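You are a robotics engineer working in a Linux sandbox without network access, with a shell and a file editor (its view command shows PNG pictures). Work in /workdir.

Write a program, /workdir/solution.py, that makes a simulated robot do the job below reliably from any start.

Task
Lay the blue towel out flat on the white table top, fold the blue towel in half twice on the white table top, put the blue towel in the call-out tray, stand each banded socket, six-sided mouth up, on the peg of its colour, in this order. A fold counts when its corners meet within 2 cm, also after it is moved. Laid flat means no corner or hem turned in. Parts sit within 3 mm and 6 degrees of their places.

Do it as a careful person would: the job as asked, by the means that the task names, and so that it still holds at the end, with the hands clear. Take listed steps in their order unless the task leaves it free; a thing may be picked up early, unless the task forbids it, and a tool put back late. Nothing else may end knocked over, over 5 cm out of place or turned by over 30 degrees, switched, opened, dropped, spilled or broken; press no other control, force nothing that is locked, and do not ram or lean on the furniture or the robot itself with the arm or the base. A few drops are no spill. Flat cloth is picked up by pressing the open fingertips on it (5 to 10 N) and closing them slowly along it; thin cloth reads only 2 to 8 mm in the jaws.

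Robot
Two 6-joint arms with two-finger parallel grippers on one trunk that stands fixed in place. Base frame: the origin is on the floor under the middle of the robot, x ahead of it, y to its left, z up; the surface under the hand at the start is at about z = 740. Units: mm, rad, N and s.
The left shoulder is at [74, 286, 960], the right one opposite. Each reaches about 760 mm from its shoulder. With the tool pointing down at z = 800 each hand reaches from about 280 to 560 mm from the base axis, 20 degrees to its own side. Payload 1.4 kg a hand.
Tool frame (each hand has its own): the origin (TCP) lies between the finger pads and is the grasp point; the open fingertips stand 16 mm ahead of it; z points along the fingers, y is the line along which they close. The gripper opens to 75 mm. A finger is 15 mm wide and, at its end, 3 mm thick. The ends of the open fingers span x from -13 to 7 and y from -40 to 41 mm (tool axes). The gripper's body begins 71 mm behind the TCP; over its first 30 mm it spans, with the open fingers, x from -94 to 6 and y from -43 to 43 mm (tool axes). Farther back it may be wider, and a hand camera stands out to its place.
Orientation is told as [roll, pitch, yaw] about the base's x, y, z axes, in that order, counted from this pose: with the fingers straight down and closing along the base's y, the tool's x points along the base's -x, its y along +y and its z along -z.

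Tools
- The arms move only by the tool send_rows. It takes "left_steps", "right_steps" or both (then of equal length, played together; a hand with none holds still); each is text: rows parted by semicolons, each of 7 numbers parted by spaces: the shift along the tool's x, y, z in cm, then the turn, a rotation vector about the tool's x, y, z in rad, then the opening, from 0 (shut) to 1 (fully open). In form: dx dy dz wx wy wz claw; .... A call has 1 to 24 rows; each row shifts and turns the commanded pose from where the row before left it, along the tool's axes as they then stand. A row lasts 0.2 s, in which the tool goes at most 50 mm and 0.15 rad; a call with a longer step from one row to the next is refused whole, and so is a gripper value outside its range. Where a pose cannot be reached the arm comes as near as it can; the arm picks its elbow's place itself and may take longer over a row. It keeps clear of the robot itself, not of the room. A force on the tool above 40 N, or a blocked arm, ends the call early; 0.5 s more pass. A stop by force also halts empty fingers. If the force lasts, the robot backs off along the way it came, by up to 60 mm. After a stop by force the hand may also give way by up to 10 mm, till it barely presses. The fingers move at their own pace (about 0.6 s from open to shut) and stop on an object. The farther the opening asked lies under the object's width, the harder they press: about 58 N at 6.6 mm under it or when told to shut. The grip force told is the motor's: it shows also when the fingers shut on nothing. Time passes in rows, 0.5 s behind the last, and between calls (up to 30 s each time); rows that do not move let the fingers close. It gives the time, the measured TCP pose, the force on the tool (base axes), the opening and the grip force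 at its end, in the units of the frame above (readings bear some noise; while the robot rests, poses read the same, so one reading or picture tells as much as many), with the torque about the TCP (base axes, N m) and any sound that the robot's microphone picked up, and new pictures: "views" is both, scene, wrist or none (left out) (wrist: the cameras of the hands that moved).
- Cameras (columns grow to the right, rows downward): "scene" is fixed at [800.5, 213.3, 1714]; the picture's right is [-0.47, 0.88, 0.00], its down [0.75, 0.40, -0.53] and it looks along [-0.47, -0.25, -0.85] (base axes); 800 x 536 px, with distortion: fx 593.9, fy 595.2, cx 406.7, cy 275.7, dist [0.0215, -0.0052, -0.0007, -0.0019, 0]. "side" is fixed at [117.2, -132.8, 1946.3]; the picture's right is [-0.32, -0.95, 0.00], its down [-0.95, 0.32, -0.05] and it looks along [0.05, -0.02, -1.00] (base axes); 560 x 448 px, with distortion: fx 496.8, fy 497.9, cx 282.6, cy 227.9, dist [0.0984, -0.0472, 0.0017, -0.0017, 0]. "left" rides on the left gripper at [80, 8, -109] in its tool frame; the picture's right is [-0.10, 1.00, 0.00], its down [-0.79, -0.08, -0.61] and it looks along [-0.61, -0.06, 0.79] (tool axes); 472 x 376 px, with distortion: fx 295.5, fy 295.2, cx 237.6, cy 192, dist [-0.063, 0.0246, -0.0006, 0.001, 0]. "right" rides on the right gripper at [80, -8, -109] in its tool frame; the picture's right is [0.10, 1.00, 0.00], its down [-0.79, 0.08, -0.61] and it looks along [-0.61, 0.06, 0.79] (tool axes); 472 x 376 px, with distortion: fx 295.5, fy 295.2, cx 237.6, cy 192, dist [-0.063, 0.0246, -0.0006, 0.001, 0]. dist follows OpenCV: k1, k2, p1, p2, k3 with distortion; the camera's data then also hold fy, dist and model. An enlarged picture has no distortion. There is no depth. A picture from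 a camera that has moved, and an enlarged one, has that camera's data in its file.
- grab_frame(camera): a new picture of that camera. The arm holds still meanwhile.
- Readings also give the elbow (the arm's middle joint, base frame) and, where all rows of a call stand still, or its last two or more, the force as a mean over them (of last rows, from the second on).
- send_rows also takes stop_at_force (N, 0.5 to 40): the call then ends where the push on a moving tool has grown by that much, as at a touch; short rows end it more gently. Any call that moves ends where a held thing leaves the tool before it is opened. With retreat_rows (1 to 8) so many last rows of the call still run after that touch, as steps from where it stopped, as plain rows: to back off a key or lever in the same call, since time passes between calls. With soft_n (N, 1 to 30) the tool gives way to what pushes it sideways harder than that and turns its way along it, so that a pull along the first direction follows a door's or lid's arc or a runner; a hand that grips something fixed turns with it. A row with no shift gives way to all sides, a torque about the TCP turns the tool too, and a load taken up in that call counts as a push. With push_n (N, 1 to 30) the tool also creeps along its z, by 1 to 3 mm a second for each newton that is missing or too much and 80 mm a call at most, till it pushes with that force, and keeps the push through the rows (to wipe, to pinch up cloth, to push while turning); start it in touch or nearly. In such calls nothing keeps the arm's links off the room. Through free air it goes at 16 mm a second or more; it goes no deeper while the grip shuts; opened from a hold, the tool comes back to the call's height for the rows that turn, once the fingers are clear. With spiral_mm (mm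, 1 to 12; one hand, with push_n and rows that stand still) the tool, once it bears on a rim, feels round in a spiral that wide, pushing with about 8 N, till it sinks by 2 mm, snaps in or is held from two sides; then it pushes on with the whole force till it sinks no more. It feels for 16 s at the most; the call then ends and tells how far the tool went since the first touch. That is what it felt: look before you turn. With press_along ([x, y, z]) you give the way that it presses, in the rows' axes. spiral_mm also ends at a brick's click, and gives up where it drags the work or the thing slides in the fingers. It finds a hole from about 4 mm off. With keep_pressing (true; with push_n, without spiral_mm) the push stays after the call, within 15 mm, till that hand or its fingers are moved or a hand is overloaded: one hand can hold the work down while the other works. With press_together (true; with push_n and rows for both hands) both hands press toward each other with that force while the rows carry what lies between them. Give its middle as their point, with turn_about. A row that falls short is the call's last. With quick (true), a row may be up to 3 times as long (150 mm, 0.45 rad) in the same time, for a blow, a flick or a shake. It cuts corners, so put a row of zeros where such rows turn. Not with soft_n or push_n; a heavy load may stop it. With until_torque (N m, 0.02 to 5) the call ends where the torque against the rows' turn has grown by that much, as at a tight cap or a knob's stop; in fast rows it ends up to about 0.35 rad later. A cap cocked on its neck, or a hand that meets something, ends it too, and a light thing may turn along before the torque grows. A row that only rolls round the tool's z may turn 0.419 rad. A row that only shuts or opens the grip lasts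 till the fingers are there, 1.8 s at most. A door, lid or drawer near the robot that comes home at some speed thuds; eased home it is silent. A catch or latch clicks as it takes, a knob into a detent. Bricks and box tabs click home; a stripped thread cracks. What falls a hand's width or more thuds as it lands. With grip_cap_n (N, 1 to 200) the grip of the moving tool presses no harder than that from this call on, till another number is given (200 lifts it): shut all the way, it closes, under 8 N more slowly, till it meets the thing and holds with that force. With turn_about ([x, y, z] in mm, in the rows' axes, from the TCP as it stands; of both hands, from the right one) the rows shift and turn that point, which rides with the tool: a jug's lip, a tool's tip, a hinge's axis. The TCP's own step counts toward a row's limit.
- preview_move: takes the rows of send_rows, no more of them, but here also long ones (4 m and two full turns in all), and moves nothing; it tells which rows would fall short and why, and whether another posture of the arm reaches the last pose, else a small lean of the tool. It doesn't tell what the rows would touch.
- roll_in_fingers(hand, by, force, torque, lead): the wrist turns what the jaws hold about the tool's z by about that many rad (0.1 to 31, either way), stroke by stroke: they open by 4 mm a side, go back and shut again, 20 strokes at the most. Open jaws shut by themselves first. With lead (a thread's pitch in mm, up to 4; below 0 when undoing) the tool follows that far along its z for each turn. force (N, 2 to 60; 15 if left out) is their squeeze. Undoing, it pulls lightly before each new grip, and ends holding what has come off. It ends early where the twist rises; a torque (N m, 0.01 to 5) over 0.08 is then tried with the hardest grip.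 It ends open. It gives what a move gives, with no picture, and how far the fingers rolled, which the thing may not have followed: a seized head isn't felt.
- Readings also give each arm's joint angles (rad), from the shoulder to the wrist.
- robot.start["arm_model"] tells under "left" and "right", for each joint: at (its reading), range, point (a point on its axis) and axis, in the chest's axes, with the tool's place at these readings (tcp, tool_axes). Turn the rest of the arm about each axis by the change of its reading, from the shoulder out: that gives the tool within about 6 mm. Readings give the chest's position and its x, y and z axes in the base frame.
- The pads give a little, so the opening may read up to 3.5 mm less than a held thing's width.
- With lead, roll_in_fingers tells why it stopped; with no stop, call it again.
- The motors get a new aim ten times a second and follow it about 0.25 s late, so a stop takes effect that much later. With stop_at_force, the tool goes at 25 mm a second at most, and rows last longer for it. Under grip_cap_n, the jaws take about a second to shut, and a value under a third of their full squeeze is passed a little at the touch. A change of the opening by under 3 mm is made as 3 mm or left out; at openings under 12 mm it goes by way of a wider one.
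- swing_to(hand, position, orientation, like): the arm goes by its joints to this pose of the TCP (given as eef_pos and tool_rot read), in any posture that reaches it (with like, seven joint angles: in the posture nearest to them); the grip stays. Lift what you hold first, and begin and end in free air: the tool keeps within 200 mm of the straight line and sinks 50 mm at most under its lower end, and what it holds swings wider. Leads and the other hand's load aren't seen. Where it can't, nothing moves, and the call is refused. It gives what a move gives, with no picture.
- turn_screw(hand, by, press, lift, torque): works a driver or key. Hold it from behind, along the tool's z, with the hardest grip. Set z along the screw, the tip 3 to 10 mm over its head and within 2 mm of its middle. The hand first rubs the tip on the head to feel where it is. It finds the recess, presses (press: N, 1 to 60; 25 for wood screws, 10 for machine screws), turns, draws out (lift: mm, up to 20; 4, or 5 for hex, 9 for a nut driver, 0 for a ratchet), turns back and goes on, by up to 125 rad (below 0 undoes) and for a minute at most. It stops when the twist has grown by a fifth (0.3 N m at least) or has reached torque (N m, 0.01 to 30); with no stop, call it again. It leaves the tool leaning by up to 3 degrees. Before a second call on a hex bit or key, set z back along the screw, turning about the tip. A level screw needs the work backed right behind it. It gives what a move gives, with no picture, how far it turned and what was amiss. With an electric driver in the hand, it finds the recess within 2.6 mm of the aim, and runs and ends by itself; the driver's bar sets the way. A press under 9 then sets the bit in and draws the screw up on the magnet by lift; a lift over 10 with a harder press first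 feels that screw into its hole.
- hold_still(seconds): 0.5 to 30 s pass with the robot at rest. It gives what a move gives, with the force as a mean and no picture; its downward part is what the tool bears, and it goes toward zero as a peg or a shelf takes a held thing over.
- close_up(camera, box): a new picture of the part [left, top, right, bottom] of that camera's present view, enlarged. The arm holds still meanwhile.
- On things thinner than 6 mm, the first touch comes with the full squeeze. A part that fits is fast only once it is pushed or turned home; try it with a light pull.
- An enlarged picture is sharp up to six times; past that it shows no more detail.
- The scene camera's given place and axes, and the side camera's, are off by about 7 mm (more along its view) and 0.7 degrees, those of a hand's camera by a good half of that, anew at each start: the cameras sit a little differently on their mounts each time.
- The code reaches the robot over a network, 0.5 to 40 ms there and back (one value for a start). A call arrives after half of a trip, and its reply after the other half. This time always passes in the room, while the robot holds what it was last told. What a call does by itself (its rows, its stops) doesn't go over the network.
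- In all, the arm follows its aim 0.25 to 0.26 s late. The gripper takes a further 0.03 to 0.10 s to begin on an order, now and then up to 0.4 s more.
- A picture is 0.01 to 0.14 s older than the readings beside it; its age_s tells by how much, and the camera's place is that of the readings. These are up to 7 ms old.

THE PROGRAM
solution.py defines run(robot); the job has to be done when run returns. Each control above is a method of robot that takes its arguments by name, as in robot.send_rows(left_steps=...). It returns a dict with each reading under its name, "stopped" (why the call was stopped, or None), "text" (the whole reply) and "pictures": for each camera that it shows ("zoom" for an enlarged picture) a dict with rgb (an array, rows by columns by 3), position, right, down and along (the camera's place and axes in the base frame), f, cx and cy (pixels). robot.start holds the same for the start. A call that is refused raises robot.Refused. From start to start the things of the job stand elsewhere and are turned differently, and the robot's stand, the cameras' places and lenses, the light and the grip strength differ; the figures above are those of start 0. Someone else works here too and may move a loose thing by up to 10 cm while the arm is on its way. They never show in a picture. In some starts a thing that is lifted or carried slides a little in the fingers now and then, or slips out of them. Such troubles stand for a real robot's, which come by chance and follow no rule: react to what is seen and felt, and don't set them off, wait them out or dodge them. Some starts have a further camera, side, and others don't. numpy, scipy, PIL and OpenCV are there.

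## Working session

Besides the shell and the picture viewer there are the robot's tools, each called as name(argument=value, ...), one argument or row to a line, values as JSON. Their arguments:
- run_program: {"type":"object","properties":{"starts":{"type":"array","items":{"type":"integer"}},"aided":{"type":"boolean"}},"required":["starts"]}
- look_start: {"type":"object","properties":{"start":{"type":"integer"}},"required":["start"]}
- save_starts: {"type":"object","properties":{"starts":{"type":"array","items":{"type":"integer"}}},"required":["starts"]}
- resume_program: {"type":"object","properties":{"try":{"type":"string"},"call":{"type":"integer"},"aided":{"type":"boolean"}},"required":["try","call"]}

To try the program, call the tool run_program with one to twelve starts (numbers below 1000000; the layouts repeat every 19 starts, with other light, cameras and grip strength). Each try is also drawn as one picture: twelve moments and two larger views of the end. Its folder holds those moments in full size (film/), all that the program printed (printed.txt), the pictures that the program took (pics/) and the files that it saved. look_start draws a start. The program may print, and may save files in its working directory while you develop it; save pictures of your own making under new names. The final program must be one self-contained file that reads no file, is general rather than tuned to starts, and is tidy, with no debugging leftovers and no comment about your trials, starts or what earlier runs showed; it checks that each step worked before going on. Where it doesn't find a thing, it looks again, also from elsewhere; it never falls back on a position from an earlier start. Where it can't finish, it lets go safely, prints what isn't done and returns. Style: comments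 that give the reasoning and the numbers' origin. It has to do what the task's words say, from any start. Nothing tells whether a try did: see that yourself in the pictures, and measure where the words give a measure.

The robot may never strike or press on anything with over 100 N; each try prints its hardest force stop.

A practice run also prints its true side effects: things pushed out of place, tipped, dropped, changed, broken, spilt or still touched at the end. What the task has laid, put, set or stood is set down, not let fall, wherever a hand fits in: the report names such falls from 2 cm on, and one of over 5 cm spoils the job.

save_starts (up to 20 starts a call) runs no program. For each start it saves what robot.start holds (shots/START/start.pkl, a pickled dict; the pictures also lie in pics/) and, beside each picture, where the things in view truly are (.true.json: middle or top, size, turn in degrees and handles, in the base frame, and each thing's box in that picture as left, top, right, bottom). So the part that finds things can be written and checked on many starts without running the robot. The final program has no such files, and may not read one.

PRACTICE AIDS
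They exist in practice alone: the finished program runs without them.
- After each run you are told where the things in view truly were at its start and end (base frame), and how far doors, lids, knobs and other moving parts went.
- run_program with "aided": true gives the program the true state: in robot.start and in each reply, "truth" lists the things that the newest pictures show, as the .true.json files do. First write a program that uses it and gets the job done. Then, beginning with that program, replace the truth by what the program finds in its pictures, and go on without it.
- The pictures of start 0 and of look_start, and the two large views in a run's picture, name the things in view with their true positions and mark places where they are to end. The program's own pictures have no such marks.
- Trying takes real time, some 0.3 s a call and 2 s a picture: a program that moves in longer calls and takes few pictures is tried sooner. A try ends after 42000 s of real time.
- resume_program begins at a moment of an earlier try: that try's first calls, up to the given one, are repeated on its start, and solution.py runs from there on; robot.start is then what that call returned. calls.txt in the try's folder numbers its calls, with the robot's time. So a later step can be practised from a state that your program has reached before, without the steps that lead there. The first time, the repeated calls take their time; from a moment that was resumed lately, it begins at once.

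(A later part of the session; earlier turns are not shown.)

```bash
cd /workdir && cat src/70_sight.py src/80_job.py dev/p28.py
```

```text
# ----------------------------------------------------------------------------------------------
# Finding sockets in pictures
# ----------------------------------------------------------------------------------------------

# Measures (mm) and the bands' hues (degrees) are from close-ups, in the order of COLOURS.
HALF_LENGTH, HALF_BAND = 15.0, 6.0
RADII = np.array([8.5, 8.5, 8.5, 9.0, 9.5, 10.5, 11.5, 12.0, 13.5])
MOUTHS = np.array([8.0, 10, 11, 12, 13, 14, 16, 17, 19])  # across the flats, as the tray's strip tells
HUES = (2, 222, 138, 46, 272, 17, None, None, 328)
DRIVE = 9.5  # across the square hole in the foot


def rows_unit(v):
    return v / np.maximum(np.linalg.norm(v, axis=-1, keepdims=True), 1e-9)


def arc(radius, along, angles):
    """Points and tangents of an arc round a socket, in its axes (front, side, along)."""
    c, s = np.cos(angles), np.sin(angles)
    return np.stack([radius * c, radius * s, 0 * c + along, -s, c, 0 * c], 1)


def socket_outline(k):
    """The edges that a socket shows: its sides, the band's borders, both ends and the hole."""
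    front, ring = np.linspace(-1.1, 1.1, 6), np.linspace(0, 2 * np.pi, 12, endpoint=False)
    sides = [(0, way * RADII[k], along, 0, 0, 1) for way in (-1, 1) for along in np.linspace(-12.5, 12.5, 6)]
    return np.vstack([sides, arc(RADII[k], HALF_LENGTH, ring), arc(0.53 * MOUTHS[k], HALF_LENGTH, ring[::2] + 0.4)]
                     + [arc(RADII[k], along, front) for along in (-HALF_LENGTH, -HALF_BAND, HALF_BAND)])


class Sight:
    """A view made ready for matching outlines near a place.

    Bare steel shows anything from black to white, so only the edges' directions are matched, not their sign.
    """
    BLURS = (1.3, 0.6, 0.3)  # mm, for the search and for two steps of refining

    def __init__(self, view, place):
        self.view = view
        scale = view.focal[0] / np.linalg.norm(place - view.p)
        light = np.sqrt(view.rgb.astype(np.float32))
        self.fields = []
        for blur in self.BLURS:
            sigma = max(blur * scale, 0.7)
            smooth = cv2.GaussianBlur(light, (0, 0), sigma)
            dx, dy = (cv2.Sobel(smooth, -1, *order, scale=sigma / 8) for order in ((1, 0), (0, 1)))
            strongest = cv2.dilate((dx * dx + dy * dy).sum(-1), np.ones((2 * int(2 * sigma) + 1,) * 2, np.uint8))
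            # The doubled angle of each edge, as long as the edge is strong beside its neighbours and the grain.
            self.fields.append(np.dstack([(dy * dy - dx * dx).sum(-1), -2 * (dx * dy).sum(-1)]) / (strongest[..., None] + 0.25 ** 2))
        self.busy = cv2.blur(np.linalg.norm(self.fields[0], axis=-1), (int(25 * scale),) * 2)
        self.rgb = cv2.GaussianBlur(view.rgb.astype(np.float32), (0, 0), max(0.4 * scale, 0.7))
        self.white = np.percentile(self.rgb.mean(-1), 75)  # the table, or whatever is as light

    def follows(self, points, tangents, level):
        """From 0 to 1: how well edges run through the points along the tangents."""
        du, dv = np.moveaxis(rows_unit(self.view.pixels(points + 0.5 * tangents) - self.view.pixels(points)), -1, 0)
        field = np.nan_to_num(self.view.sample(points, self.fields[level]))
        return (field[..., 0] * (du * du - dv * dv) + field[..., 1] * 2 * du * dv).mean(-1)

    def frames(self, centres, axes):
        """Rows (front, side, along) of sockets: the end that the camera sees is the far one along the last."""
        to_camera = rows_unit(self.view.p - centres)
        axes = axes * np.where((axes * to_camera).sum(-1, keepdims=True) < 0, -1, 1)
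        side = rows_unit(np.cross(axes, to_camera))
        return np.stack([np.cross(side, axes), side, axes], -2)

    def band_likeness(self, k, points):
        rgb = np.nan_to_num(self.view.sample(points, self.rgb), nan=110.0)
        hue, saturation, value = np.moveaxis(cv2.cvtColor(rgb, cv2.COLOR_RGB2HSV), -1, 0)
        if HUES[k] is not None:
            return np.exp(-(wrap(np.radians(hue - HUES[k])) / 0.3) ** 2) * np.clip(saturation / 0.2 - 0.8, 0, 1)
        shade = value / self.white
        if COLOURS[k] == 'white':
            return np.clip((shade - 0.45) / 0.25, 0, 1) * np.clip(3 - saturation / 0.1, 0, 1)
        return np.clip((0.55 - shade) / 0.2, 0, 1) * np.clip(3 - saturation / 0.2, 0, 1)

    def band(self, k, centres, frames):
        """How well the band's colour fits. Seen end on, it neither counts for nor against."""
        spots = np.vstack([arc(RADII[k], along, np.array([-0.7, 0, 0.7])) for along in (-2.5, 2.5)])[:, :3]
        shown = np.clip(((frames[:, 0] * rows_unit(self.view.p - centres)).sum(-1) - 0.1) / 0.25, 0, 1)
        return shown * self.band_likeness(k, centres[:, None] + spots @ frames).mean(-1) + (1 - shown) * 0.5

    def score(self, k, centres, axes, level):
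        outline, frames = socket_outline(k), self.frames(centres, axes)
        edges = self.follows(centres[:, None] + outline[:, :3] @ frames, outline[:, 3:] @ frames, level)
        return np.maximum(edges, 0) * (0.3 + 0.7 * self.band(k, centres, frames))

    def refine(self, k, centre, axis, spread, tilt):
        """Score, centre and axis of the best fit near a guess that is good to `spread` (a matrix, mm) and `tilt` (rad)."""
        across = self.frames(centre, axis)[:2] * tilt

        def pose(x):
            return centre + x[..., :3] @ spread, rows_unit(axis + x[..., 3:] @ across)

        best = climb(lambda x, level: self.score(k, *pose(x), level), 5)
        return (self.score(k, *pose(best[None]), 1)[0], *pose(best))

    def clutter(self, points):
        """About 0 on the bare table and over 0.15 on a socket; NaN outside the picture."""
        return self.view.sample(points, self.busy)

    def search(self, k, beds, axes, count):
        """The best few fits of a socket that rests on one of the points `beds` along one of the axes."""
        found = []
        for axis in axes:
            centres = beds + UP * resting_height(k, axis)
            centres = centres[self.clutter(centres) > 0.08]
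            if len(centres):
                centres = centres[self.band(k, centres, self.frames(centres, axis)) > 0.35]
                scores = self.score(k, centres, axis, 0) if len(centres) else np.zeros(0)
                found += [(scores[i], centres[i], axis) for i in np.argsort(-scores)[:60]]
        best = []
        for _, centre, axis in sorted(found, key=lambda fit: -fit[0]):
            if len(best) < count and all(dist(centre, c) > 8 or abs(axis @ a) < 0.8 for c, a in best):
                best.append((centre, axis))
        return [self.refine(k, centre, axis, np.diag([2.0, 2, 2]), 0.03 if axis[2] > 0.9 else 0.15) for centre, axis in best]

    def mouth_direction(self, k, centre, axis):
        """The axis, pointing to the six-sided end; the other end has a square hole."""
        frame = self.frames(centre, axis)
        fits = []
        for sides, across in ((6, MOUTHS[k]), (4, DRIVE)):
            normals = np.linspace(0, 2 * np.pi, 24 * sides, endpoint=False)
            flats = arc(across / 2, HALF_LENGTH, normals).reshape(sides, 24, 1, 6).transpose(1, 0, 2, 3)
            points = flats[..., :3] + flats[..., 3:] * np.linspace(-0.7, 0.7, 5)[:, None] * across / 2 * np.tan(np.pi / sides)
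            tangents = np.broadcast_to(flats[..., 3:], points.shape)
            fits.append(self.follows(centre + points.reshape(24, -1, 3) @ frame, tangents.reshape(24, -1, 3) @ frame, 2).max())
        print('hex %.2f square %.2f' % tuple(fits))
        return frame[2] * (1 if fits[0] > fits[1] else -1)

    def fit_rail(self, rail, near, reach):
        """Score and pose (shift, turn) of the rail as its discs within `reach` of a point show it."""
        points, normals, _ = rail_outline()
        points, tangents = rail.place(points) - near, np.cross(UP, normals @ rail.R.T)
        shown = (dist(points, [0, 0]) < reach) & self.view.shows(points + near, 5)
        points, tangents, spread = points[shown], tangents[shown], np.array([4.0, 4.0, 3.0, 0.015])

        def score(x, level):
            x = x * spread
            return self.follows(near + x[:, None, :3] + points + x[:, 3:, None] * np.cross(UP, points), tangents, level)

        if shown.sum() < 20:
            return 0.0, np.zeros(3), 0.0
        best = climb(score, 4)
        return score(best[None], 1)[0], best[:3] * spread[:3], best[3] * spread[3]


def resting_height(k, axis):
    """Of a socket's middle over what it rests on."""
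    return HALF_LENGTH * abs(axis[2]) + RADII[k] * np.hypot(*axis[:2])


def climb(score, count):
    """Cross-entropy search for the top of a score, from blurred to sharp. The unknowns are scaled to their spread."""
    draws = np.random.default_rng(0).standard_normal((12, 300, count))
    mean, spread = np.zeros(count), np.eye(count)
    for step, draw in enumerate(draws):
        tried = mean + draw @ spread.T
        elite = tried[np.argsort(0.004 * (tried * tried).sum(1) - score(tried, step // 4))[:30]]
        mean, spread = elite.mean(0), np.linalg.cholesky(1.5 * np.cov(elite.T) + 1e-6 * np.eye(count))
    return mean


# ----------------------------------------------------------------------------------------------
# The job
# ----------------------------------------------------------------------------------------------

TIME_LIMIT = 3000.0


class Shop:
    """What is known of the workplace: the tray, the table's edge, the sockets and the towel's lane."""

    def __init__(self, rig, calibration):
        self.rig, self.rail = rig, calibration.rail
        self.edge = TableEdge(self.rail, [fitted for name, _, fitted, _ in calibration.sightings if name in HANDS]
                              + [self.rail.seen_from(view) for view in rig.fixed.values()])
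        self.sockets = {}
        self.lane = None
        self.bay_filling = 0.0
        rig.ground = self.ground

    def gap(self, points):
        """Distance on the table to the tray or the nearest socket's side."""
        gaps = [self.rail.tray_gap(points)] + [dist(points, place) - 14 for place in self.sockets.values()]
        return np.min(gaps, 0)

    def ground(self, points):
        """Height of what stands near the points."""
        heights = [np.where(self.rail.tray_gap(points) < 25, RAIL_Z + PEG_HEIGHT - 1, TABLE_Z)]
        heights += [np.where(dist(points, place) < 39, place[2] + HALF_LENGTH + 1, TABLE_Z) for place in self.sockets.values()]
        return np.max(heights, 0)

    def out_of_time(self):
        return self.rig.reply['clock'] > TIME_LIMIT

    def follow_tray(self):
        """Checks in the fixed cameras whether the tray has been moved, and notes its new place if so."""
        rail, fits = self.rail, []
        for name in self.rig.fixed:
            view = self.rig.look_at(name, rail.place([(x, y, 0) for x in (-140, 120) for y in (-260, 260)]))
            score, found = search_rail(view, rail.origin, 120, rail.yaw + np.radians(np.arange(-30, 31, 3)))
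            fit, shift, turn = Sight(view, found.origin).fit_rail(found, found.origin, 200)
            print('tray', name, '%.2f %.2f' % (score, fit), fmt(found.origin + shift - rail.origin, 1), '%.3f' % (found.yaw + turn - rail.yaw))
            if score > 0.2 and fit > 0.2:
                fits.append((fit, Rail(*(found.origin + shift)[:2], found.yaw + turn)))
        if fits and all(dist(found.place(PEGS), rail.place(PEGS)).max() > 6 for _, found in fits):
            self.rail = max(fits, key=lambda fit: fit[0])[1]

    def free_for_fingers(self, points):
        in_bay = (np.abs(self.rail.local(points) - BAY_CENTRE)[..., :2] < BAY_HALF - 15).all(-1)
        return in_bay | (self.gap(points) > 20) & (self.edge.depth(points) > 8) & (chest_gap(at_height(points, 800)) > 25)

    def is_open_table(self, points):
        """Within the lane's length and in front of the table's middle, clear of its edge and of the chest."""
        side = (points - self.lane.origin) @ self.lane.side
        return (side < TOWEL_DIAGONAL + 30) & (self.edge.depth(points) > 15) & (self.edge.depth(points) < 620) & (points[..., 0] > CHEST[1, 0] + 20)

    def bed(self, points):
        """Height of what a thing at the points rests on: the table, the rail, or the bay's floor and what is in it."""
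        on_rail = self.rail.local(points)[..., 0] < BAY_CENTRE[0] - BAY_HALF[0]
        return np.where(self.rail.tray_gap(points) > 0, TABLE_Z, np.where(on_rail, RAIL_Z, TABLE_Z + 4 + self.bay_filling))
def report(shop):
    for k, p in sorted(true_sockets().items()):
        t = Dbg.truth[COLOURS[k] + ' banded socket']; e = p - Dbg.cal.rail.place(PEGS[k]) - 15 * UP
        if np.linalg.norm(e) > 3.5 or t['tilt'] > 3: print('RES', COLOURS[k], fmt(e), t['tilt'], loud=True)
    print('RES end t%.0f' % shop.rig.reply['clock'], 'cpu %.0f' % time.process_time(), loud=True)
def run(robot):
    global TIME_LIMIT
    TIME_LIMIT = 600
    rig = Rig(robot); cal = Calibration(rig); Dbg.verbose = False
    cal.run(); shop = Shop(rig, cal); S = Sockets(shop)
    shop.lane = Lane(shop.rail, shop.edge, [])
    save_state(rig, cal, edge=vars(shop.edge), lane=vars(shop.lane), sockets=shop.sockets); print('calibrated at', Dbg.n)
    Dbg.verbose = True
    try: S.stand_all()
    except GiveUp as e: print(e, loud=True)
    report(shop)
```

```bash
cd /workdir && cat src/72_sockets.py
```

```text
# ----------------------------------------------------------------------------------------------
# Moving the sockets
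# ----------------------------------------------------------------------------------------------

LYING = [toward(a) for a in np.radians(range(0, 180, 15))]
LEANS = np.r_[np.arange(-0.7, 0.81, 0.1), 0.85]  # beyond these the gripper's body or its camera meets the table
CARRY_Z = RAIL_Z + 2 * HALF_LENGTH + 8  # a carried socket's foot passes over those on the pegs
FAIR_FIT = 0.25  # sockets score 0.3 to 0.7, other things less than this
TIPPING = 0.3    # rad; the slimmest socket rights itself from atan(8.5 / 15) = 0.5


class Sockets:
    """Sockets go by their place k in COLOURS. shop.sockets holds their middles, `mouths` their axes."""

    def __init__(self, shop):
        self.shop, self.rig = shop, shop.rig
        self.places, self.mouths = shop.sockets, {}
        self.sights, self.false_fits, self.seated = [], [], set()
        self.hand = None

    # Finding them

    def looks(self):
        """Batches of close-ups: the fixed cameras' of the tray and its surroundings, then the hands',
        then the fixed cameras' of the rest of the table."""
        rig, rail = self.rig, self.shop.rail

        def fixed(middles):
            tiles = [rail.place([(x + u, y + v, 0) for u in (-180, 180) for v in (-190, 190)]) for x, y in middles]
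            return [Sight(rig.look_at(name, tile), tile.mean(0)) for name in rig.fixed for tile in tiles
                    if rig.outlook(name).shows(tile.mean(0))]

        yield fixed([(-70, 130), (-70, -220)])
        for y in (170, 0, -170, -340):
            middle = rail.place([-70, y, 0])
            hand = min(HANDS, key=lambda hand: dist(middle, SHOULDER[hand]))
            yaw = heading(middle - SHOULDER[hand])
            self.use(hand)
            rig.move({hand: rig.way_to(hand, *rig.within_reach(hand, middle + 170 * UP, aim(yaw, 0.1)))}, speed=240, rest=1)
            yield [Sight(rig.look(hand), middle)]
        rig.park()
        yield fixed([(250, 130), (250, -220), (-70, -570), (250, -570)])

    def survey(self):
        """Finds the tray and all sockets anew, looking from more and more places while one is missing."""
        rig, shop = self.rig, self.shop
        rig.park()
        shop.follow_tray()
        beds = Plan(shop.rail.place([90, -200, 0]), 620, 2.0).points().reshape(-1, 3)
        beds = beds[(shop.edge.depth(beds) > 0) & (shop.edge.depth(beds) < 560)]
        beds = at_height(beds, shop.bed(beds))
        self.sights, fits, found = [], [], {}
        for batch in self.looks():
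            self.sights += batch
            for axes in ([UP], LYING):
                for k in [k for k in range(9) if k not in found or found[k][0] < 1.6 * FAIR_FIT]:
                    near = beds[dist(beds, self.peg(k)) < 6] if k in self.seated and axes[0] is UP else beds
                    fits += [(*self.weigh(k, fit, sight), k) for sight in batch
                             for fit in sight.search(k, near[sight.view.shows(near)], axes, 3)]
                found = self.assign(fits)
            if len(found) == 9:
                break
        for k, (score, centre, axis) in found.items():
            self.places[k], self.mouths[k] = centre, axis
        print('sockets', ' '.join('%s %.2f%s' % (COLOURS[k][:3], f[0], '' if abs(f[2][2]) > 0.9 else '_') for k, f in sorted(found.items()))); check_sockets(self)
        self.seated = {k for k in self.seated if k in found and dist(self.places[k], self.peg(k)) < 8}
        return found

    def weigh(self, k, fit, sight):
        """Averages a fit's score over the sights that show the place, giving most weight to its own."""
        score, centre, axis = fit
        if score < FAIR_FIT or any(j == k and dist(centre, place) < 12 for j, place in self.false_fits):
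            return 0.0, centre, axis
        others = [other.refine(k, centre, axis, np.diag([2.5, 2.5, 2.5]), 0.03)[0] for other in self.sights
                  if other is not sight and other.view.shows(centre, 20)]
        return 0.7 * score + 0.3 * np.mean(others or [score]), centre, axis

    @staticmethod
    def assign(fits):
        """The best fit of each colour such that no two stand in one place."""
        found = {}
        for score, centre, axis, k in sorted(fits, key=lambda fit: -fit[0]):
            if score > FAIR_FIT and k not in found and all(dist(centre, other[1]) > 15 for other in found.values()):
                found[k] = score, centre, axis
        return found

    def inspect(self, hand, k):
        """Updates a socket's pose from the hand's own camera. False if it is not where it was seen."""
        centre, axis = self.places[k], self.mouths[k]
        if not self.rig.outlook(hand).shows(centre, 10):
            return False
        sight = Sight(self.rig.look_at(hand, centre + 36 * np.vstack([np.eye(3), -np.eye(3)])), centre)
        beds = Plan(centre - UP * resting_height(k, axis), 18, 1.0).points().reshape(-1, 3)
        fits = sight.search(k, beds, [axis], 2)
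        score, centre, axis = max((sight.refine(k, *fit[1:], np.diag([2.5, 2.5, 2.5]), 0.05) for fit in fits),
                                  key=lambda fit: fit[0], default=(0, centre, axis))
        rival = max(sight.refine(j, centre, axis, np.eye(3), 0.02)[0] for j in range(9) if j != k)
        print('inspect', COLOURS[k], '%.2f rival %.2f' % (score, rival), 'moved', fmt(centre - self.places[k], 1), 'axis', fmt(axis, 2))
        if score < max(FAIR_FIT, rival):
            return False
        self.places[k], self.mouths[k] = centre, sight.mouth_direction(k, centre, axis)
        return True

    # Planning

    def peg(self, k):
        """Where the socket's middle belongs."""
        return self.shop.rail.place(PEGS[k]) + HALF_LENGTH * UP

    def obstacles(self, k):
        """Points on the tray's rim and on all other sockets and pegs."""
        ring = np.linspace(0, 2 * np.pi, 12, endpoint=False)
        rim = np.r_[np.linspace([TRAY_X[0], -TRAY_Y], [TRAY_X[1], -TRAY_Y], 55), np.linspace([TRAY_X[0], -TRAY_Y], [TRAY_X[0], TRAY_Y], 67)]
        rim = np.r_[rim, [sum(TRAY_X), 0] - rim] * 0.985  # the middle of the 5 mm thick wall
        points = [at_height(self.shop.rail.place(at_height(rim, 0)), TABLE_Z + 28)]
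        points += [self.shop.rail.place(PEGS[j] + arc(PEG_RADIUS, PEG_HEIGHT, ring[::2])[:, :3]) for j in range(9) if j != k]
        for j in set(self.places) - {k}:
            axes = Rotation.align_vectors([self.mouths[j]], [UP])[0].as_matrix()
            points += [self.places[j] + arc(RADII[j], along, ring)[:, :3] @ axes.T for along in (-15, -5, 5, 15)]
        return np.vstack(points)

    def grip(self, k, centre, axis, yaw, lean):
        """The hand's pose on a socket: on the upper part of a standing one, on the middle of a lying one."""
        R = aim(yaw, lean)
        if abs(axis[2]) > 0.9:
            return centre + 5 * UP + 9 * R[:, 2], R
        return centre + R[:, 2] * min(6, (RADII[k] - 2 - 7.5 * abs(np.sin(lean))) / np.cos(lean)), R  # a finger's corner stays 2 mm up

    def strain(self, hand, pose, opening, obstacles):
        """A cost that grows as the hand comes near its limits or its fingers near things; inf if they would touch."""
        tip, R = pose
        x, y, z = ((obstacles[dist(obstacles, tip) < 90] - tip) @ R).T
        back = np.maximum(-z, 0)  # the fingers are wedges: 15 by 3 mm at their ends, 30 by 26 at their roots
        beside = np.maximum(np.maximum(opening / 2 - np.abs(y), np.abs(y) - opening / 2 - 3 - 0.33 * back), 0)
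        gap = np.linalg.norm([np.maximum(np.abs(x) - 8 - 0.1 * back, 0), beside, np.maximum(z, 0)], axis=0).min(initial=20)
        room = gap > 1 and min(self.rig.room(hand, tip + up * UP, R) for up in (0, 45))
        return 0.3 * max(10 - gap, 0) + 10 * max(0.2 - room, 0) if room > 0.04 else np.inf

    def best_grip(self, hand, k, centre, axis, lean, spare, obstacles):
        """Cost and yaw of the easiest grip with that lean, the jaws `spare` mm wider than the socket."""
        bearing, best = heading(centre - SHOULDER[hand]), (np.inf, None)
        turns = np.arange(-1.8, 1.81, 0.15) if abs(axis[2]) > 0.9 else wrap(heading(axis) - bearing + np.array([0, np.pi]))
        for turn in sorted(turns, key=abs):
            if 0.5 * abs(turn) < best[0]:
                cost = self.strain(hand, self.grip(k, centre, axis, bearing + turn, lean), 2 * RADII[k] + spare, obstacles)
                best = min(best, (cost + 0.5 * abs(turn), bearing + turn), key=lambda choice: choice[0])
        return best

    def plan_move(self, k, start, goal):
        """(hand, yaw, lean) of the grip and (middle, yaw, lean) of the release for a standing socket, or None.
        It stays upright only if the lean is the same at both ends."""
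        obstacles, best = self.obstacles(k), (np.inf, None)
        for lean in sorted(LEANS, key=abs):
            for hand in HANDS:
                cost = 2 * abs(lean) + 0.7 * (hand != self.hand)
                if cost < best[0]:
                    put = self.best_grip(hand, k, goal, UP, lean, 6, obstacles)
                    pick = self.best_grip(hand, k, start, UP, lean, 14, obstacles) if cost + put[0] < best[0] else put
                    if cost + put[0] + pick[0] < best[0]:
                        best = cost + put[0] + pick[0], ((hand, pick[1], lean), (goal, put[1], lean))
        return best[1]

    def free_spots(self, k, near):
        """Places for a standing socket's middle on bare table, the nearest first."""
        shop = self.shop
        spots = shop.rail.place([(x, y, 0) for x in range(-220, 200, 25) for y in range(-520, 170, 25)])
        spots = at_height(spots, TABLE_Z)
        clutter = np.fmin.reduce([sight.clutter(spots) for sight in self.sights])
        free = (shop.edge.depth(spots) > 35) & (shop.rail.tray_gap(spots) > 35) & (spots[:, 0] > CHEST[1, 0] + 45) & (clutter < 0.05)
        for j in set(self.places) - {k}:
            free &= dist(spots, self.places[j]) > 48
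        return sorted(spots[free] + HALF_LENGTH * UP, key=lambda spot: dist(spot, near))

    def plan_turn(self, k, allowed):
        """Like plan_move, for a socket that is not mouth up: gripped at one lean and released at another,
        it turns by up to 80 degrees. What that does not right is laid where the next turn has room."""
        centre, mouth, obstacles, best = self.places[k], self.mouths[k], self.obstacles(k), (np.inf, None)
        spots = [spot for spot in self.free_spots(k, centre) if allowed(spot) and self.shop.edge.depth(spot) > 60]
        for hand in HANDS:
            picks = [(*self.best_grip(hand, k, centre, mouth, lean, 10, obstacles), lean) for lean in LEANS]
            picks = [pick for pick in picks if pick[0] < np.inf]
            places = ((spot, heading(spot - SHOULDER[hand]) + turn) for spot in spots for turn in (1.3, -1.3, 0.9, -0.9, 0.4, -0.4))
            place = picks and next(((spot, yaw) for spot, yaw in places if all(
                self.strain(hand, self.grip(k, spot - 6 * UP, toward(yaw), yaw, lean), 50, obstacles) < np.inf for lean in (0.7, -0.6, 0))), None)
            for cost, yaw, lean in picks if place else []:
                for last in LEANS[1:-2]:
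                    tilt = np.arccos(np.clip(aim(0, last)[2] @ aim(yaw, lean).T @ mouth, -1, 1))
                    worth = cost + 0.5 * abs(last) + (8 * tilt if tilt < TIPPING else 10 + 8 * abs(tilt - np.pi / 2))
                    if worth < best[0] and min(tilt, abs(tilt - np.pi / 2)) < TIPPING:
                        best = worth, ((hand, yaw, lean), (*place, last))
        return best[1]

    def plan(self, k, allowed):
        """The next move toward the peg, or, with `allowed`, to a spot that passes this test."""
        centre = self.places[k]
        if self.mouths[k][2] < 0.9:
            return self.plan_turn(k, allowed or (lambda spot: True))
        direct = not allowed and all(dist(place, self.peg(k)) > 22 for j, place in self.places.items() if j != k)
        plan = direct and self.plan_move(k, centre, self.peg(k))
        if plan:
            return plan
        for spot in [spot for spot in self.free_spots(k, centre if allowed else self.peg(k)) if not allowed or allowed(spot)][:40:2]:
            plan = self.plan_move(k, centre, spot)
            if plan and (not direct or self.plan_move(k, spot, self.peg(k))):
                return plan
        return None

    # Handling

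    def use(self, hand):
        self.rig.park([other for other in HANDS if other != hand])
        self.hand = hand

    def hover(self, hand, k, yaw, lean):
        """Opens the hand over a socket and inspects it."""
        rig = self.rig
        self.use(hand)
        tip, R = self.grip(k, self.places[k], self.mouths[k], yaw, lean)
        pose = rig.within_reach(hand, at_height(tip, max(tip[2] + 45, CARRY_Z + 8)), R, 0.03)
        rig.jaws[hand] = FULL_OPENING
        rig.move({hand: rig.way_to(hand, *pose, CARRY_Z + 25)}, speed=240, rest=1)
        return self.inspect(hand, k)

    def examine(self, k):
        """Looks along a socket that does not stand, so as to see into one of its ends."""
        centre, mouth, obstacles = self.places[k], self.mouths[k], self.obstacles(k)
        choices = [(cost + 3 * abs(lean - 0.2), hand, yaw, lean) for hand in HANDS for lean in LEANS[5:]
                   for cost, yaw in [self.best_grip(hand, k, centre + 45 * UP, mouth, lean, 10, obstacles)] if cost < np.inf]
        return bool(choices) and self.hover(min(choices)[1], k, *min(choices)[2:])

    def holds(self, k):
        return abs(self.rig.opening(self.hand) + 1.2 - 2 * RADII[k]) < 4  # the pads give by about 1.2 mm

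    def move(self, k, allowed=None):
        """Makes one move with a socket. Tells whether that went as planned."""
        rig = self.rig
        if abs(self.mouths[k][2]) < 0.9 and not self.examine(k):
            self.false_fits.append((k, self.places[k]))
            return False
        self.mouths[k] = UP if abs(self.mouths[k][2]) > 0.9 else self.mouths[k]
        for _ in range(2):  # what the hand's camera shows may call for another grip
            plan, seen = self.plan(k, allowed), (self.places[k], self.mouths[k])
            print('PLAN', COLOURS[k], plan and (plan[0][0], fmt(plan[0][1:], 2), fmt(plan[1][0]), fmt(plan[1][1:], 2)))
            if plan is None:
                return False
            (hand, yaw, lean), (goal, last_yaw, last_lean) = plan
            if not self.hover(hand, k, yaw, lean):
                self.false_fits.append((k, self.places[k]))
                return False
            if abs(seen[1][2]) < 0.9:  # the end was seen better before
                self.mouths[k] *= np.sign(self.mouths[k] @ seen[1])
                yaw += wrap(2 * (heading(self.mouths[k]) - yaw)) / 2
            if self.on_peg(k):
                self.seated.add(k)
                return True
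            if dist(self.places[k], seen[0]) < 8 and self.mouths[k] @ seen[1] > 0.9:
                break
        else:
            return False
        centre, mouth = self.places[k], self.mouths[k]
        tip, R = self.grip(k, centre, mouth, yaw, lean)
        if not self.take(k, tip, R):
            return False
        held = (centre - rig.tip(hand)) @ rig.axes(hand) * [1, 0, 1], mouth @ R if mouth[2] < 0.9 else R[2]
        R = aim(last_yaw, last_lean)
        del self.places[k]
        if dist(goal, self.peg(k)) < 1:
            return self.put_on_peg(k, held, R)
        return self.set_down(k, held, goal, R)

    def on_peg(self, k):
        """Caught on the peg's top, a socket would stand 14 mm higher."""
        return self.mouths[k][2] > 0.98 and dist(self.places[k], self.peg(k)) < 9 and self.places[k][2] < self.peg(k)[2] + 7

    def take(self, k, tip, R):
        rig, hand, obstacles = self.rig, self.hand, self.obstacles(k)
        spare = min((24, 19, 14, 10), key=lambda spare: self.strain(hand, (tip, R), 2 * RADII[k] + spare, obstacles) - spare / 20)
        rig.jaws[hand] = 2 * RADII[k] + spare
        if not (rig.go(hand, tip + 28 * UP, R, speed=100, rest=1)['stopped'] or rig.go(hand, tip, R, speed=SLOW)['stopped']) \
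                and np.linalg.norm(rig.tip(hand) - tip) < 6:
            rig.set_jaws(hand, [0] * 3)
            if self.holds(k):
                return True
        self.release(k)
        return False

    def release(self, k):
        rig, hand = self.rig, self.hand
        rig.set_jaws(hand, 2 * RADII[k] + np.array([2, 6, 6]))
        rig.go(hand, at_height(rig.tip(hand), max(rig.tip(hand)[2] + 45, CARRY_Z + 8)), speed=100, rest=1)

    def carry(self, k, held, over, R):
        """Carries the socket to over a place. If it slips out, the survey will tell where it went."""
        rig, hand = self.rig, self.hand
        tip = at_height(over, CARRY_Z + HALF_LENGTH) - R @ held[0]
        rig.move({hand: rig.way_to(hand, tip, R, tip[2])}, speed=120, rest=1)
        if not self.holds(k):
            print('SLIP', COLOURS[k], fmt(rig.tip(hand)))
            self.release(k)
        return self.holds(k) and rig.jaws[hand] == 0

    def press_down(self, force, rows, **options):
        self.rig.set_jaws(self.hand, [0] * rows, push_n=force, press_along=(self.rig.axes(self.hand).T @ -UP).tolist(), **options)

    def see_held(self, k, held, also=()):
        """A sight of the socket in the fingers, and its pose there, where it may have slid."""
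        tip, R = self.rig.pose(self.hand)
        centre = tip + R @ held[0]
        sight = Sight(self.rig.look_at(self.hand, np.vstack([centre + 28 * np.vstack([np.eye(3), -np.eye(3)]), *also])), centre)
        fits = [sight.refine(k, centre + slid * UP, R @ held[1], np.diag([3.0, 0.7, 3.0]) @ R.T, 0.06) for slid in (0, -7)]
        score, centre, axis = max(fits, key=lambda fit: fit[0])
        print('held %.2f' % score, fmt((centre - tip) @ R - held[0], 1), fmt(axis, 2))
        return sight, ((centre - tip) @ R, axis @ R) if score > 0.6 * FAIR_FIT else held

    def set_down(self, k, held, goal, R):
        rig, hand = self.rig, self.hand
        if not self.carry(k, held, goal, R):
            return False
        _, held = self.see_held(k, held)
        axis = R @ held[1]
        rig.go(hand, at_height(goal, TABLE_Z + resting_height(k, axis) + 6) - R @ held[0], R, speed=SLOW)
        self.press_down(2.0, 7)
        self.release(k)
        self.mouths[k] = UP if abs(axis[2]) > 0.8 else unit(at_height(axis, 0))
        self.places[k] = at_height(goal, TABLE_Z + resting_height(k, self.mouths[k]))
        return self.inspect(hand, k)

    def put_on_peg(self, k, held, R):
        """Lines the socket up with its peg in one picture of both, and pushes it home."""
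        rig, hand, rail = self.rig, self.hand, self.shop.rail
        peg = rail.place(PEGS[k])
        for _ in range(3):
            if not self.carry(k, held, peg, R):
                return False
            sight, held = self.see_held(k, held, [peg + way * 55 * rail.R[:, 1] + 20 * side * rail.R[:, 0] for way in (-1, 1) for side in (-1, 1)])
            score, shift, _ = sight.fit_rail(rail, peg, 60)
            tip, seen = rig.pose(hand)
            print('rail %.2f' % score, fmt(shift, 1)); check_held(k, peg + shift - (tip + seen @ held[0] - HALF_LENGTH * seen @ held[1]))
            if score < 0.15 or (seen @ held[1])[2] < 0.97:  # the tray has been moved, or the socket has turned in the fingers
                break
            home = peg + shift - seen @ (held[0] - HALF_LENGTH * held[1])
            rig.go(hand, home + (PEG_HEIGHT + 4) * UP, seen, speed=SLOW)
            for options in ({}, {'spiral_mm': 5}):
                self.press_down(8.0, 4 if options else 11, **options)
                print('pressed', fmt(rig.tip(hand) - home, 1), options)
                if self.holds(k) and rig.tip(hand)[2] < home[2] + 6:
                    self.release(k)
                    self.places[k], self.mouths[k] = self.peg(k), UP
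                    if self.inspect(hand, k) and self.on_peg(k):
                        self.seated.add(k)
                    return k in self.seated
        for spot in self.free_spots(k, peg):
            cost, yaw = self.best_grip(hand, k, spot, UP, np.arcsin(R[:, 2] @ toward(yaw_of(R))), 8, self.obstacles(k))
            if cost < np.inf:
                self.set_down(k, held, spot, rot([0, 0, yaw - yaw_of(R)]) @ R)
                break
        return False

    # The two uses

    def clear(self, in_the_way):
        """Moves aside the sockets whose places pass a test."""
        for _ in range(12):
            blocking = [k for k, place in self.places.items() if in_the_way(place)]
            if not blocking:
                return
            if not self.move(blocking[0], lambda spot: not in_the_way(spot, 15)):
                self.survey()

    def stand_all(self):
        """From the pink end on, as the wide sockets leave the fingers least room."""
        found, tries = self.survey(), np.zeros(9)
        while len(self.seated) < 9:
            waiting = [k for k in range(8, -1, -1) if k not in self.seated and k in found and k in self.places and tries[k] < 7]
            if self.shop.out_of_time() or not waiting:
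                raise GiveUp('not on their pegs: ' + ', '.join(COLOURS[k] for k in range(9) if k not in self.seated))
            k = min(waiting, key=lambda k: tries[k] // 2)
            tries[k] += 1
            if not self.move(k) or len(self.seated) == 9 and tries.max() < 7 and tries[k] == 1:
                found = self.survey()
```

```bash
cd /workdir && cat src/40_rail.py src/45_table.py
```

```text
# ----------------------------------------------------------------------------------------------
# The tray's peg rail, and calibration on it
# ----------------------------------------------------------------------------------------------

# The rail's frame: origin on the middle disc, x toward the tray's bay, y toward the red end.
# Its measures (mm) and colours were taken from close-ups of the tray.
COLOURS = ('red', 'blue', 'green', 'yellow', 'purple', 'orange', 'white', 'black', 'pink')
DISC_RGB = np.array([(220, 70, 60), (80, 130, 220), (70, 190, 110), (240, 225, 110), (160, 110, 215),
                     (235, 140, 80), (240, 240, 240), (60, 60, 62), (235, 130, 205)], float)
RAIL_GREY = 115.0
RAIL_Z = TABLE_Z + 18.0
PEG_PITCH, PEG_RADIUS, PEG_HEIGHT, DISC_RADIUS = 35.1, 4.5, 14.0, 14.45
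STRIP_NEAR, STRIP_FAR = -20.7, -37.0  # the white strip with the numbers
PEGS = np.array([[0.0, (4 - k) * PEG_PITCH, 0.0] for k in range(9)])
TRAY_X, TRAY_Y = (-44.0, 226.0), 165.0
BAY_CENTRE, BAY_HALF = np.array([125.0, 0.0, TABLE_Z + 4 - RAIL_Z]), np.array([95.0, 158.0])


class Rail:
    def __init__(self, x, y, yaw):
        self.origin, self.yaw = np.array([x, y, RAIL_Z]), yaw
        self.R = rot([0, 0, yaw])

    def place(self, local):
        return self.origin + np.asarray(local, float) @ self.R.T

    def local(self, points):
        return (np.asarray(points, float) - self.origin) @ self.R

    def tray_gap(self, points):
        """Distance of points from the tray, on the table."""
        x, y, _ = np.moveaxis(self.local(points), -1, 0)
        return np.hypot(np.maximum(np.maximum(TRAY_X[0] - x, x - TRAY_X[1]), 0), np.maximum(np.abs(y) - TRAY_Y, 0))

    def covers(self, points):
        """Which points lie on the rail, whose blue and purple discs could pass for cloth."""
        x, y, _ = np.moveaxis(self.local(points), -1, 0)
        return (np.abs(x) < 28) & (np.abs(y) < TRAY_Y - 25)

    def seen_from(self, view):
        """The view with its pose told in the rail's frame."""
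        return View(view.picture, self.local(view.p), self.R.T @ view.R)


def chroma(rgb):
    r, g, b = np.moveaxis(rgb, -1, 0)
    return np.stack([r - g, b - g, (r + g + b) / 6], -1).astype(np.float32)


def search_rail(view, around, reach, yaws):
    """Matches a drawing of the rail against the view from above. Returns its score and the rail."""
    cell = 3.0
    plan = Plan(at_height(around, RAIL_Z), reach + 168, cell)
    seen = chroma(np.nan_to_num(view.sample(plan.points()), nan=RAIL_GREY))
    grid = Plan([0, 0, 0], 168, cell).points()
    best = (-1.0, None)
    for yaw in yaws:
        local = grid @ rot([0, 0, yaw])
        drawn = np.full(local.shape, RAIL_GREY)
        drawn[local[..., 0] < STRIP_NEAR] = 215
        for peg, colour in zip(PEGS, DISC_RGB):
            drawn[dist(local, peg) < DISC_RADIUS] = colour
            drawn[dist(local, peg) < PEG_RADIUS] = 50
        inside = (local[..., 0] > STRIP_FAR) & (local[..., 0] < 20) & (np.abs(local[..., 1]) < 158)
        drawn = chroma(drawn)
        drawn = (drawn - drawn[inside].mean(0)) * inside[..., None]
        score = cv2.matchTemplate(seen, drawn, cv2.TM_CCORR) / (drawn ** 2).sum()
        _, top, _, where = cv2.minMaxLoc(score)
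        if top > best[0]:
            best = top, Rail(*plan.place(np.array(where) + 168 / cell)[:2], yaw)
    return best


def rail_outline():
    """Points on the discs' rims and the strip's edge, their normals and the colour step across them."""
    ring = np.array([toward(a) for a in np.linspace(0, 2 * np.pi, 28, endpoint=False)])
    along = np.arange(-150, 151, 6.0)
    points = [peg + DISC_RADIUS * ring for peg in PEGS] + [np.c_[0 * along + STRIP_NEAR, along, 0 * along]]
    normals = [ring] * 9 + [np.tile([-1.0, 0, 0], (len(along), 1))]
    steps = [np.tile(unit(RAIL_GREY - c), (len(ring), 1)) for c in DISC_RGB] + [np.tile(unit([1, 1, 1]), (len(along), 1))]
    return np.vstack(points), np.vstack(normals), np.vstack(steps)


def peak_of(curves, steps):
    """Place (between samples) and height of each curve's highest point."""
    rows = np.arange(len(curves))
    i = np.clip(curves.argmax(1), 1, len(steps) - 2)
    a, b, c = curves[rows, i - 1], curves[rows, i], curves[rows, i + 1]
    return steps[i] + (steps[1] - steps[0]) * np.clip(0.5 * (a - c) / np.minimum(a - 2 * b + c, -1e-6), -1, 1), b


def fit_rail(view, reaches=(6, 4, 2.5, 1.5), spread=(30, 30, 30, 0.1, 0.1, 0.1)):
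    """Refines a view's pose in the rail's frame on the rail's edges.

    Returns the view, its pose's covariance and the number of edge points that fit.
    """
    points, normals, steps = rail_outline()
    zero, spread, total = np.zeros(3), np.array(spread, float), np.zeros(6)
    for reach in reaches:
        across = np.arange(-reach - 1, reach + 1.01, 0.25)
        profile = (view.sample(points[:, None] + normals[:, None] * across[:, None]) * steps[:, None]).sum(-1)
        slope = np.nan_to_num(ndimage.gaussian_filter1d(profile, 2.5, order=1, axis=1))[:, 4:-4]
        offset, strength = peak_of(slope, across[4:-4])
        ok = (strength > 2.0) & (np.abs(offset) < reach - 0.3)
        found = points[ok] + normals[ok] * offset[ok, None]
        pixels = view.pixels(found)
        tangent = view.pixels(found + 0.5 * np.cross(UP, normals[ok])) - pixels
        normal = tangent[:, ::-1] * [1, -1] / np.maximum(np.linalg.norm(tangent, axis=1, keepdims=True), 1e-9)
        grain = max(0.4, 0.3 * view.focal[0] / np.linalg.norm(view.p))  # 0.4 px, or 0.3 mm if that is more

        def misfit(step):
            off = ((view.moved(step, zero).pixels(points[ok]) - pixels) * normal).sum(1) / grain
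            return np.r_[off, (total + step) / spread]

        fit = least_squares(misfit, np.zeros(6), loss='soft_l1' if reach > 3 else 'cauchy', x_scale=spread)
        view, total = view.moved(fit.x, zero), total + fit.x
    return view, np.linalg.inv(fit.jac.T @ fit.jac + np.diag(spread ** -2)), int((np.abs(fit.fun[:-6]) < 1.5).sum())


def find_finger_apexes(views, expected):
    """The fingers ride with the camera, so their outline is the edge that all of its pictures share."""
    # Outline of the finger on the picture's left, in px from its apex; the other is its mirror image.
    outline = np.array([(-17.7, 20), (-2.5, 1), (-1, 0), (1.5, 0), (3.3, 1), (4.6, 4), (7.2, 20)])
    apexes = []
    for (u, v), mirror in zip(np.round(expected).astype(int), (1, -1)):
        kernel = np.zeros((2, 45 * 8, 45 * 8), np.float32)
        for a, b in zip(outline, outline[1:]):
            outward = unit((b - a)[::-1] * [1, -1]) * [mirror, 1]
            for point in np.linspace(a, b, 8 * int(np.linalg.norm(b - a)), endpoint=False) * [mirror, 1]:
                column, row = np.round(8 * (point + 22.5)).astype(int)
                kernel[:, row, column] += outward * (3 if point[1] < 4 else 1)
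        kernel = kernel.reshape(2, 45, 8, 45, 8).sum((2, 4))
        patches = np.log(20.0 + np.array([view.rgb[v - 34:v + 35, u - 34:u + 35].mean(-1) for view in views]))
        slopes = [np.median(ndimage.gaussian_filter(patches, (0, 0.8, 0.8), order), 0) for order in ((0, 0, 1), (0, 1, 0))]
        score = sum(cv2.matchTemplate(s.astype(np.float32), k, cv2.TM_CCORR) for s, k in zip(slopes, kernel))
        row, column = np.unravel_index(score.argmax(), score.shape)
        steps = np.arange(-12.0, 13)  # the rail alone gives the mount to some 3 mm, or 7 px
        apexes.append([u + peak_of(score[None, row], steps)[0][0], v + peak_of(score.T[None, column], steps)[0][0]])
    return np.array(apexes)


class Calibration:
    """Brings both arms and the fixed cameras into one frame by pictures of the rail."""
    FIXED_SPREAD = np.r_[7.0, 7.0, 10.0, 0.01, 0.01, 0.01]  # in the camera's axes: 7 mm, 0.7 degrees (task)
    # What the arm's model leaves unexplained in one picture: play in the joints, noise of the readings.
    SLACK = np.diag(np.r_[0.7, 0.7, 0.7, 0.004, 0.004, 0.004] ** 2)

    def __init__(self, rig):
        self.rig = rig
        self.rail = None
        self.reported = dict(rig.fixed)
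        self.sightings = []
        self.apexes = {}

    def run(self):
        self.rig.park()
        self.rail = self.locate_rail()
        for name in self.rig.fixed:
            corners = self.rail.place([(x, y, 0) for x in (-70, 50) for y in (-190, 190)])
            self.add(name, self.rig.look_at(name, corners))
        for hand in HANDS:
            self.calibrate(hand)

    def locate_rail(self):
        """Searches the fixed cameras' pictures, then those of the hands from a few places."""
        def views():
            for name in self.rig.fixed:
                yield self.rig.look(name)
            for hand, yaw in (('left', 0.2), ('left', -0.5), ('right', 0.5), ('right', -0.2)):
                self.rig.move({hand: self.rig.way_to(hand, at_height(SHOULDER[hand] + 260 * toward(yaw), 990), aim(yaw, 0.2))})
                yield self.rig.look(hand)
                self.rig.park()

        for view in views():
            score, rail = search_rail(view, [450, 0, 0], 700, np.radians(np.arange(-180, 180, 5)))
            if score > 0.3:
                _, rail = search_rail(view, rail.origin, 30, rail.yaw + np.radians(np.arange(-4, 5)))
                if fit_rail(rail.seen_from(view))[2] > 100:
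                    return rail
        raise GiveUp('the tray with its pegs was not found')

    def add(self, name, view):
        """Notes where the view shows the rail, if it shows enough of it."""
        # In a flat view, the wrist's error of up to 8 degrees stretches the rail, so tilts are tried too.
        across = unit(np.cross(self.rail.origin - view.p, UP))
        tilts = np.arange(-0.15, 0.16, 0.025) if name in HANDS else [0.0]
        tried = [view.moved(np.r_[0, 0, 0, across * tilt], view.p) for tilt in tilts]
        yaws = self.rail.yaw + np.radians(np.arange(-12, 13, 3))
        (score, rail), tilted = max(((search_rail(t, self.rail.origin, 54, yaws), t) for t in tried), key=lambda found: found[0][0])
        fitted, covariance, count = fit_rail(rail.seen_from(tilted), spread=(30, 30, 30, 0.15, 0.15, 0.15))
        if score < 0.2 or count < 150:
            return False
        joints = self.rig.joints(name) if name in HANDS else None
        self.sightings.append((name, joints, fitted, np.linalg.inv(np.linalg.cholesky(4 * covariance + self.SLACK))))
        return True

    def postures(self, hand):
        """Poses that see the rail and differ in each wrist joint and in the arm's stretch."""
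        bearing = heading(self.rail.origin - SHOULDER[hand])
        for yaw, lean, tilt, far in ((0.0, 0.1, 0.0, 0), (0.7, 0.0, 0.0, 60), (0.5, 0.55, 0.3, 0), (0.0, 0.75, 0.0, 0),
                                     (-0.5, 0.45, -0.3, 40), (-0.8, -0.1, 0.0, 0), (0.0, -0.25, 0.0, 90),
                                     (0.3, 0.3, -0.25, 100), (-0.3, 0.6, 0.25, 80)):
            choices = []
            for more in np.arange(0, 0.75, 0.15):
                for turn in (1.0, 0.6, 0.3):
                    R = aim(bearing + yaw * turn, lean + more) @ rot([tilt, 0, 0])
                    sight = R @ unit([-0.4, 0, 0.94])  # through the part of the picture that is clear of the fingers
                    for span in np.arange(250.0, 520, 30):
                        camera = self.rail.origin - sight * (span + far)
                        tip = camera + R @ (FINGER_END - self.rig.arms[hand].mount[0])
                        if min(tip[2], camera[2] - 40) > TABLE_Z + 135 and min(camera[0], tip[0] - 40) > 190 \
                                and self.rig.room(hand, tip, R) > 0.15:
                            choices.append((span + 300 * more - 200 * turn, tip, R))
                            break
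            if choices:
                yield min(choices, key=lambda choice: choice[0])[1:]

    def calibrate(self, hand):
        rig, views, good = self.rig, [], 0
        for pose in self.postures(hand):
            rig.move({hand: rig.way_to(hand, *pose)}, speed=240, rest=1)
            views.append(rig.look(hand))
            if self.add(hand, views[-1]):
                good += 1
                self.solve()
            if good == 7:
                break
        if good < 3:
            raise GiveUp('the %s hand could not be calibrated on the peg rail' % hand)
        lens = View(views[0].picture, *rig.arms[hand].camera_in_tool())
        self.apexes[hand] = find_finger_apexes(views, lens.pixels(FINGER_APEX))
        self.solve()
        rig.park([hand])

    def fixed_pose(self, name, error):
        view = self.reported[name]
        return view.p + view.R @ error[:3], view.R @ rot(error[3:])

    def solve(self):
        arms, names = self.rig.arms, list(self.reported)
        usual = np.r_[self.rail.origin[:2], self.rail.yaw, Arm.USUAL, Arm.USUAL, np.zeros(6 * len(names))]
        spread = np.r_[100, 100, 0.3, Arm.SPREAD, Arm.SPREAD, np.tile(self.FIXED_SPREAD, len(names))]

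        def unpack(x):
            parts = np.split(usual + x * spread, np.cumsum([3, 18, 18] + [6] * len(names))[:-1])
            return Rail(*parts[0]), dict(zip(HANDS + tuple(names), parts[1:]))

        def misfit(x):
            rail, errors = unpack(x)
            out = [x]
            for name, joints, fitted, weight in self.sightings:
                p, R = arms[name].camera_pose(joints, errors[name]) if name in HANDS else self.fixed_pose(name, errors[name])
                Q = rail.R.T @ R @ fitted.R.T
                off = weight @ np.r_[rail.local(p) - Q @ fitted.p, cv2.Rodrigues(Q)[0].ravel()]
                out.append(off / (1 + (off @ off) / 25) ** 0.25)  # a false sighting must not rule the fit
            for hand, apexes in self.apexes.items():
                lens = View(self.rig.lenses[hand].picture, *arms[hand].camera_in_tool(errors[hand]))
                off = (lens.pixels(FINGER_APEX) - apexes) / 0.8
                out.append((off / (1 + (off * off).sum(1, keepdims=True) / 9) ** 0.25).ravel())
            return np.concatenate(out)

        self.rail, errors = unpack(least_squares(misfit, np.zeros(len(usual)), max_nfev=15).x)
        for hand in HANDS:
            arms[hand].error = errors[hand]
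        for name in names:
            self.rig.fixed[name] = View(self.reported[name].picture, *self.fixed_pose(name, errors[name]))


# ----------------------------------------------------------------------------------------------
# The room on the table
# ----------------------------------------------------------------------------------------------

SOCKET_BERTH = 65.0  # between a socket's middle and the cloth, as the hanging towel swings and flares
LONGEST_RUN = 410.0  # the towel's width, and some 110 mm over which it is drawn smooth


class TableEdge:
    """The table's front edge: the one long line before the tray that all views put in the same place."""

    def __init__(self, rail, views):
        """`views` have their poses in the rail's frame."""
        across, along = np.arange(-380.0, -80), np.arange(-420.0, 200, 8)
        best = (-1.0, 0.0, 0.0)
        for slant in np.arange(-0.2, 0.201, 0.01):  # the tray may stand some 10 degrees askew
            points = at_height(np.stack(np.broadcast_arrays(across + slant * along[:, None], along[:, None]), -1), TABLE_Z - RAIL_Z)
            votes = 0
            for view in views:
                light = np.log(20 + view.sample(points).mean(-1))
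                slope = np.abs(ndimage.gaussian_filter1d(light, 1.5, order=1, axis=1))
                line = np.nan_to_num(np.minimum(slope, 0.015)).mean(0)
                votes = votes + ndimage.maximum_filter1d(line - ndimage.median_filter(line, 31), 5)
            votes = votes * (np.abs(across - across.mean()) < 130)  # the filters fail at the ends
            best = max(best, (votes.max(), across[votes.argmax()], slant))
        self.point = rail.place([best[1], 0, 0])
        self.inward = rail.R @ unit([1, -best[2], 0])

    def depth(self, points):
        return (np.asarray(points, float) - self.point) @ self.inward


class Lane:
    """Where the towel is laid out: from its near left corner, `out` runs away from the robot and
    `side` to the right. The left hand holds the left end, the right hand the right end."""

    def __init__(self, rail, edge, sockets):
        x, y, yaw = (a.reshape(-1, 1) for a in np.meshgrid(np.arange(195.0, 400, 10), np.arange(-450.0, 450, 10),
                                                           np.arange(-0.6, 0.61, 0.05)))
        origin = np.c_[x, y, 0 * x + CLOTH_Z]
        out, side = np.c_[np.cos(yaw), np.sin(yaw), 0 * x], np.c_[np.sin(yaw), -np.cos(yaw), 0 * x]
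        near_left, far_left = origin, origin + TOWEL_SHORT * out
        near_right, far_right = near_left + TOWEL_DIAGONAL * side, far_left + TOWEL_DIAGONAL * side
        corners = np.array([near_left, far_left, near_right, far_right])
        beside = np.abs(rail.local(corners)[..., 1]).min(0) - TRAY_Y
        one_side = np.ptp(np.sign(rail.local(corners)[..., 1]), axis=0) == 0
        # The gripper's body needs 45 mm before the chest; the hem between the hands needs less.
        passing = origin + side * np.clip((CHEST[0, 1] - y) / side[:, 1:2], 0, TOWEL_DIAGONAL)
        fits = one_side & (beside > 45) & (edge.depth(corners).min(0) > 30) & (passing[:, 0] > CHEST[1, 0] + 15)
        # Held up, the towel may meet the table as far out as the tray and the left arm's 725 mm allow.
        runs = np.arange(TOWEL_SHORT, LONGEST_RUN, 5)[:, None, None]
        depths = TOWEL_SHORT + 5 * np.cumprod((rail.tray_gap(origin + runs * out) > 25)
                                              & (dist(origin + runs * out + 15 * side, SHOULDER['left']) < 725), 0).sum(0)
        # The near corners are pinched, which takes 100 mm more of the reach than letting go does.
        strain = np.max([dist(near_left, SHOULDER['left']) + 100, dist(far_left, SHOULDER['left']),
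                         dist(near_right, SHOULDER['right']) + 60, dist(far_right, SHOULDER['right']), dist(far_left, SHOULDER['right'])], 0)
        cost = np.maximum(strain, 560) + 0.1 * strain - depths + 60 * np.abs(yaw[:, 0]) + 1e4 * ~fits
        for socket in sockets:  # one that stands in the way has to be moved first
            cost = cost + 8 * (self.gap_of(socket - origin, out, side) < SOCKET_BERTH)
        best = cost.argmin()
        if not fits[best]:
            raise GiveUp('there is no room on the table to lay the towel out')
        self.origin, self.out, self.side, self.depth = origin[best], out[best], side[best], depths[best]

    @staticmethod
    def gap_of(offset, out, side):
        u, v = (offset * out).sum(-1), (offset * side).sum(-1)
        return np.hypot(u - np.clip(u, 0, TOWEL_SHORT), v - np.clip(v, 0, TOWEL_DIAGONAL))

    def gap(self, points):
        return self.gap_of(points - self.origin, self.out, self.side)

    def place(self, out, side, height=0.0):
        return self.origin + out * self.out + side * self.side + height * UP
```

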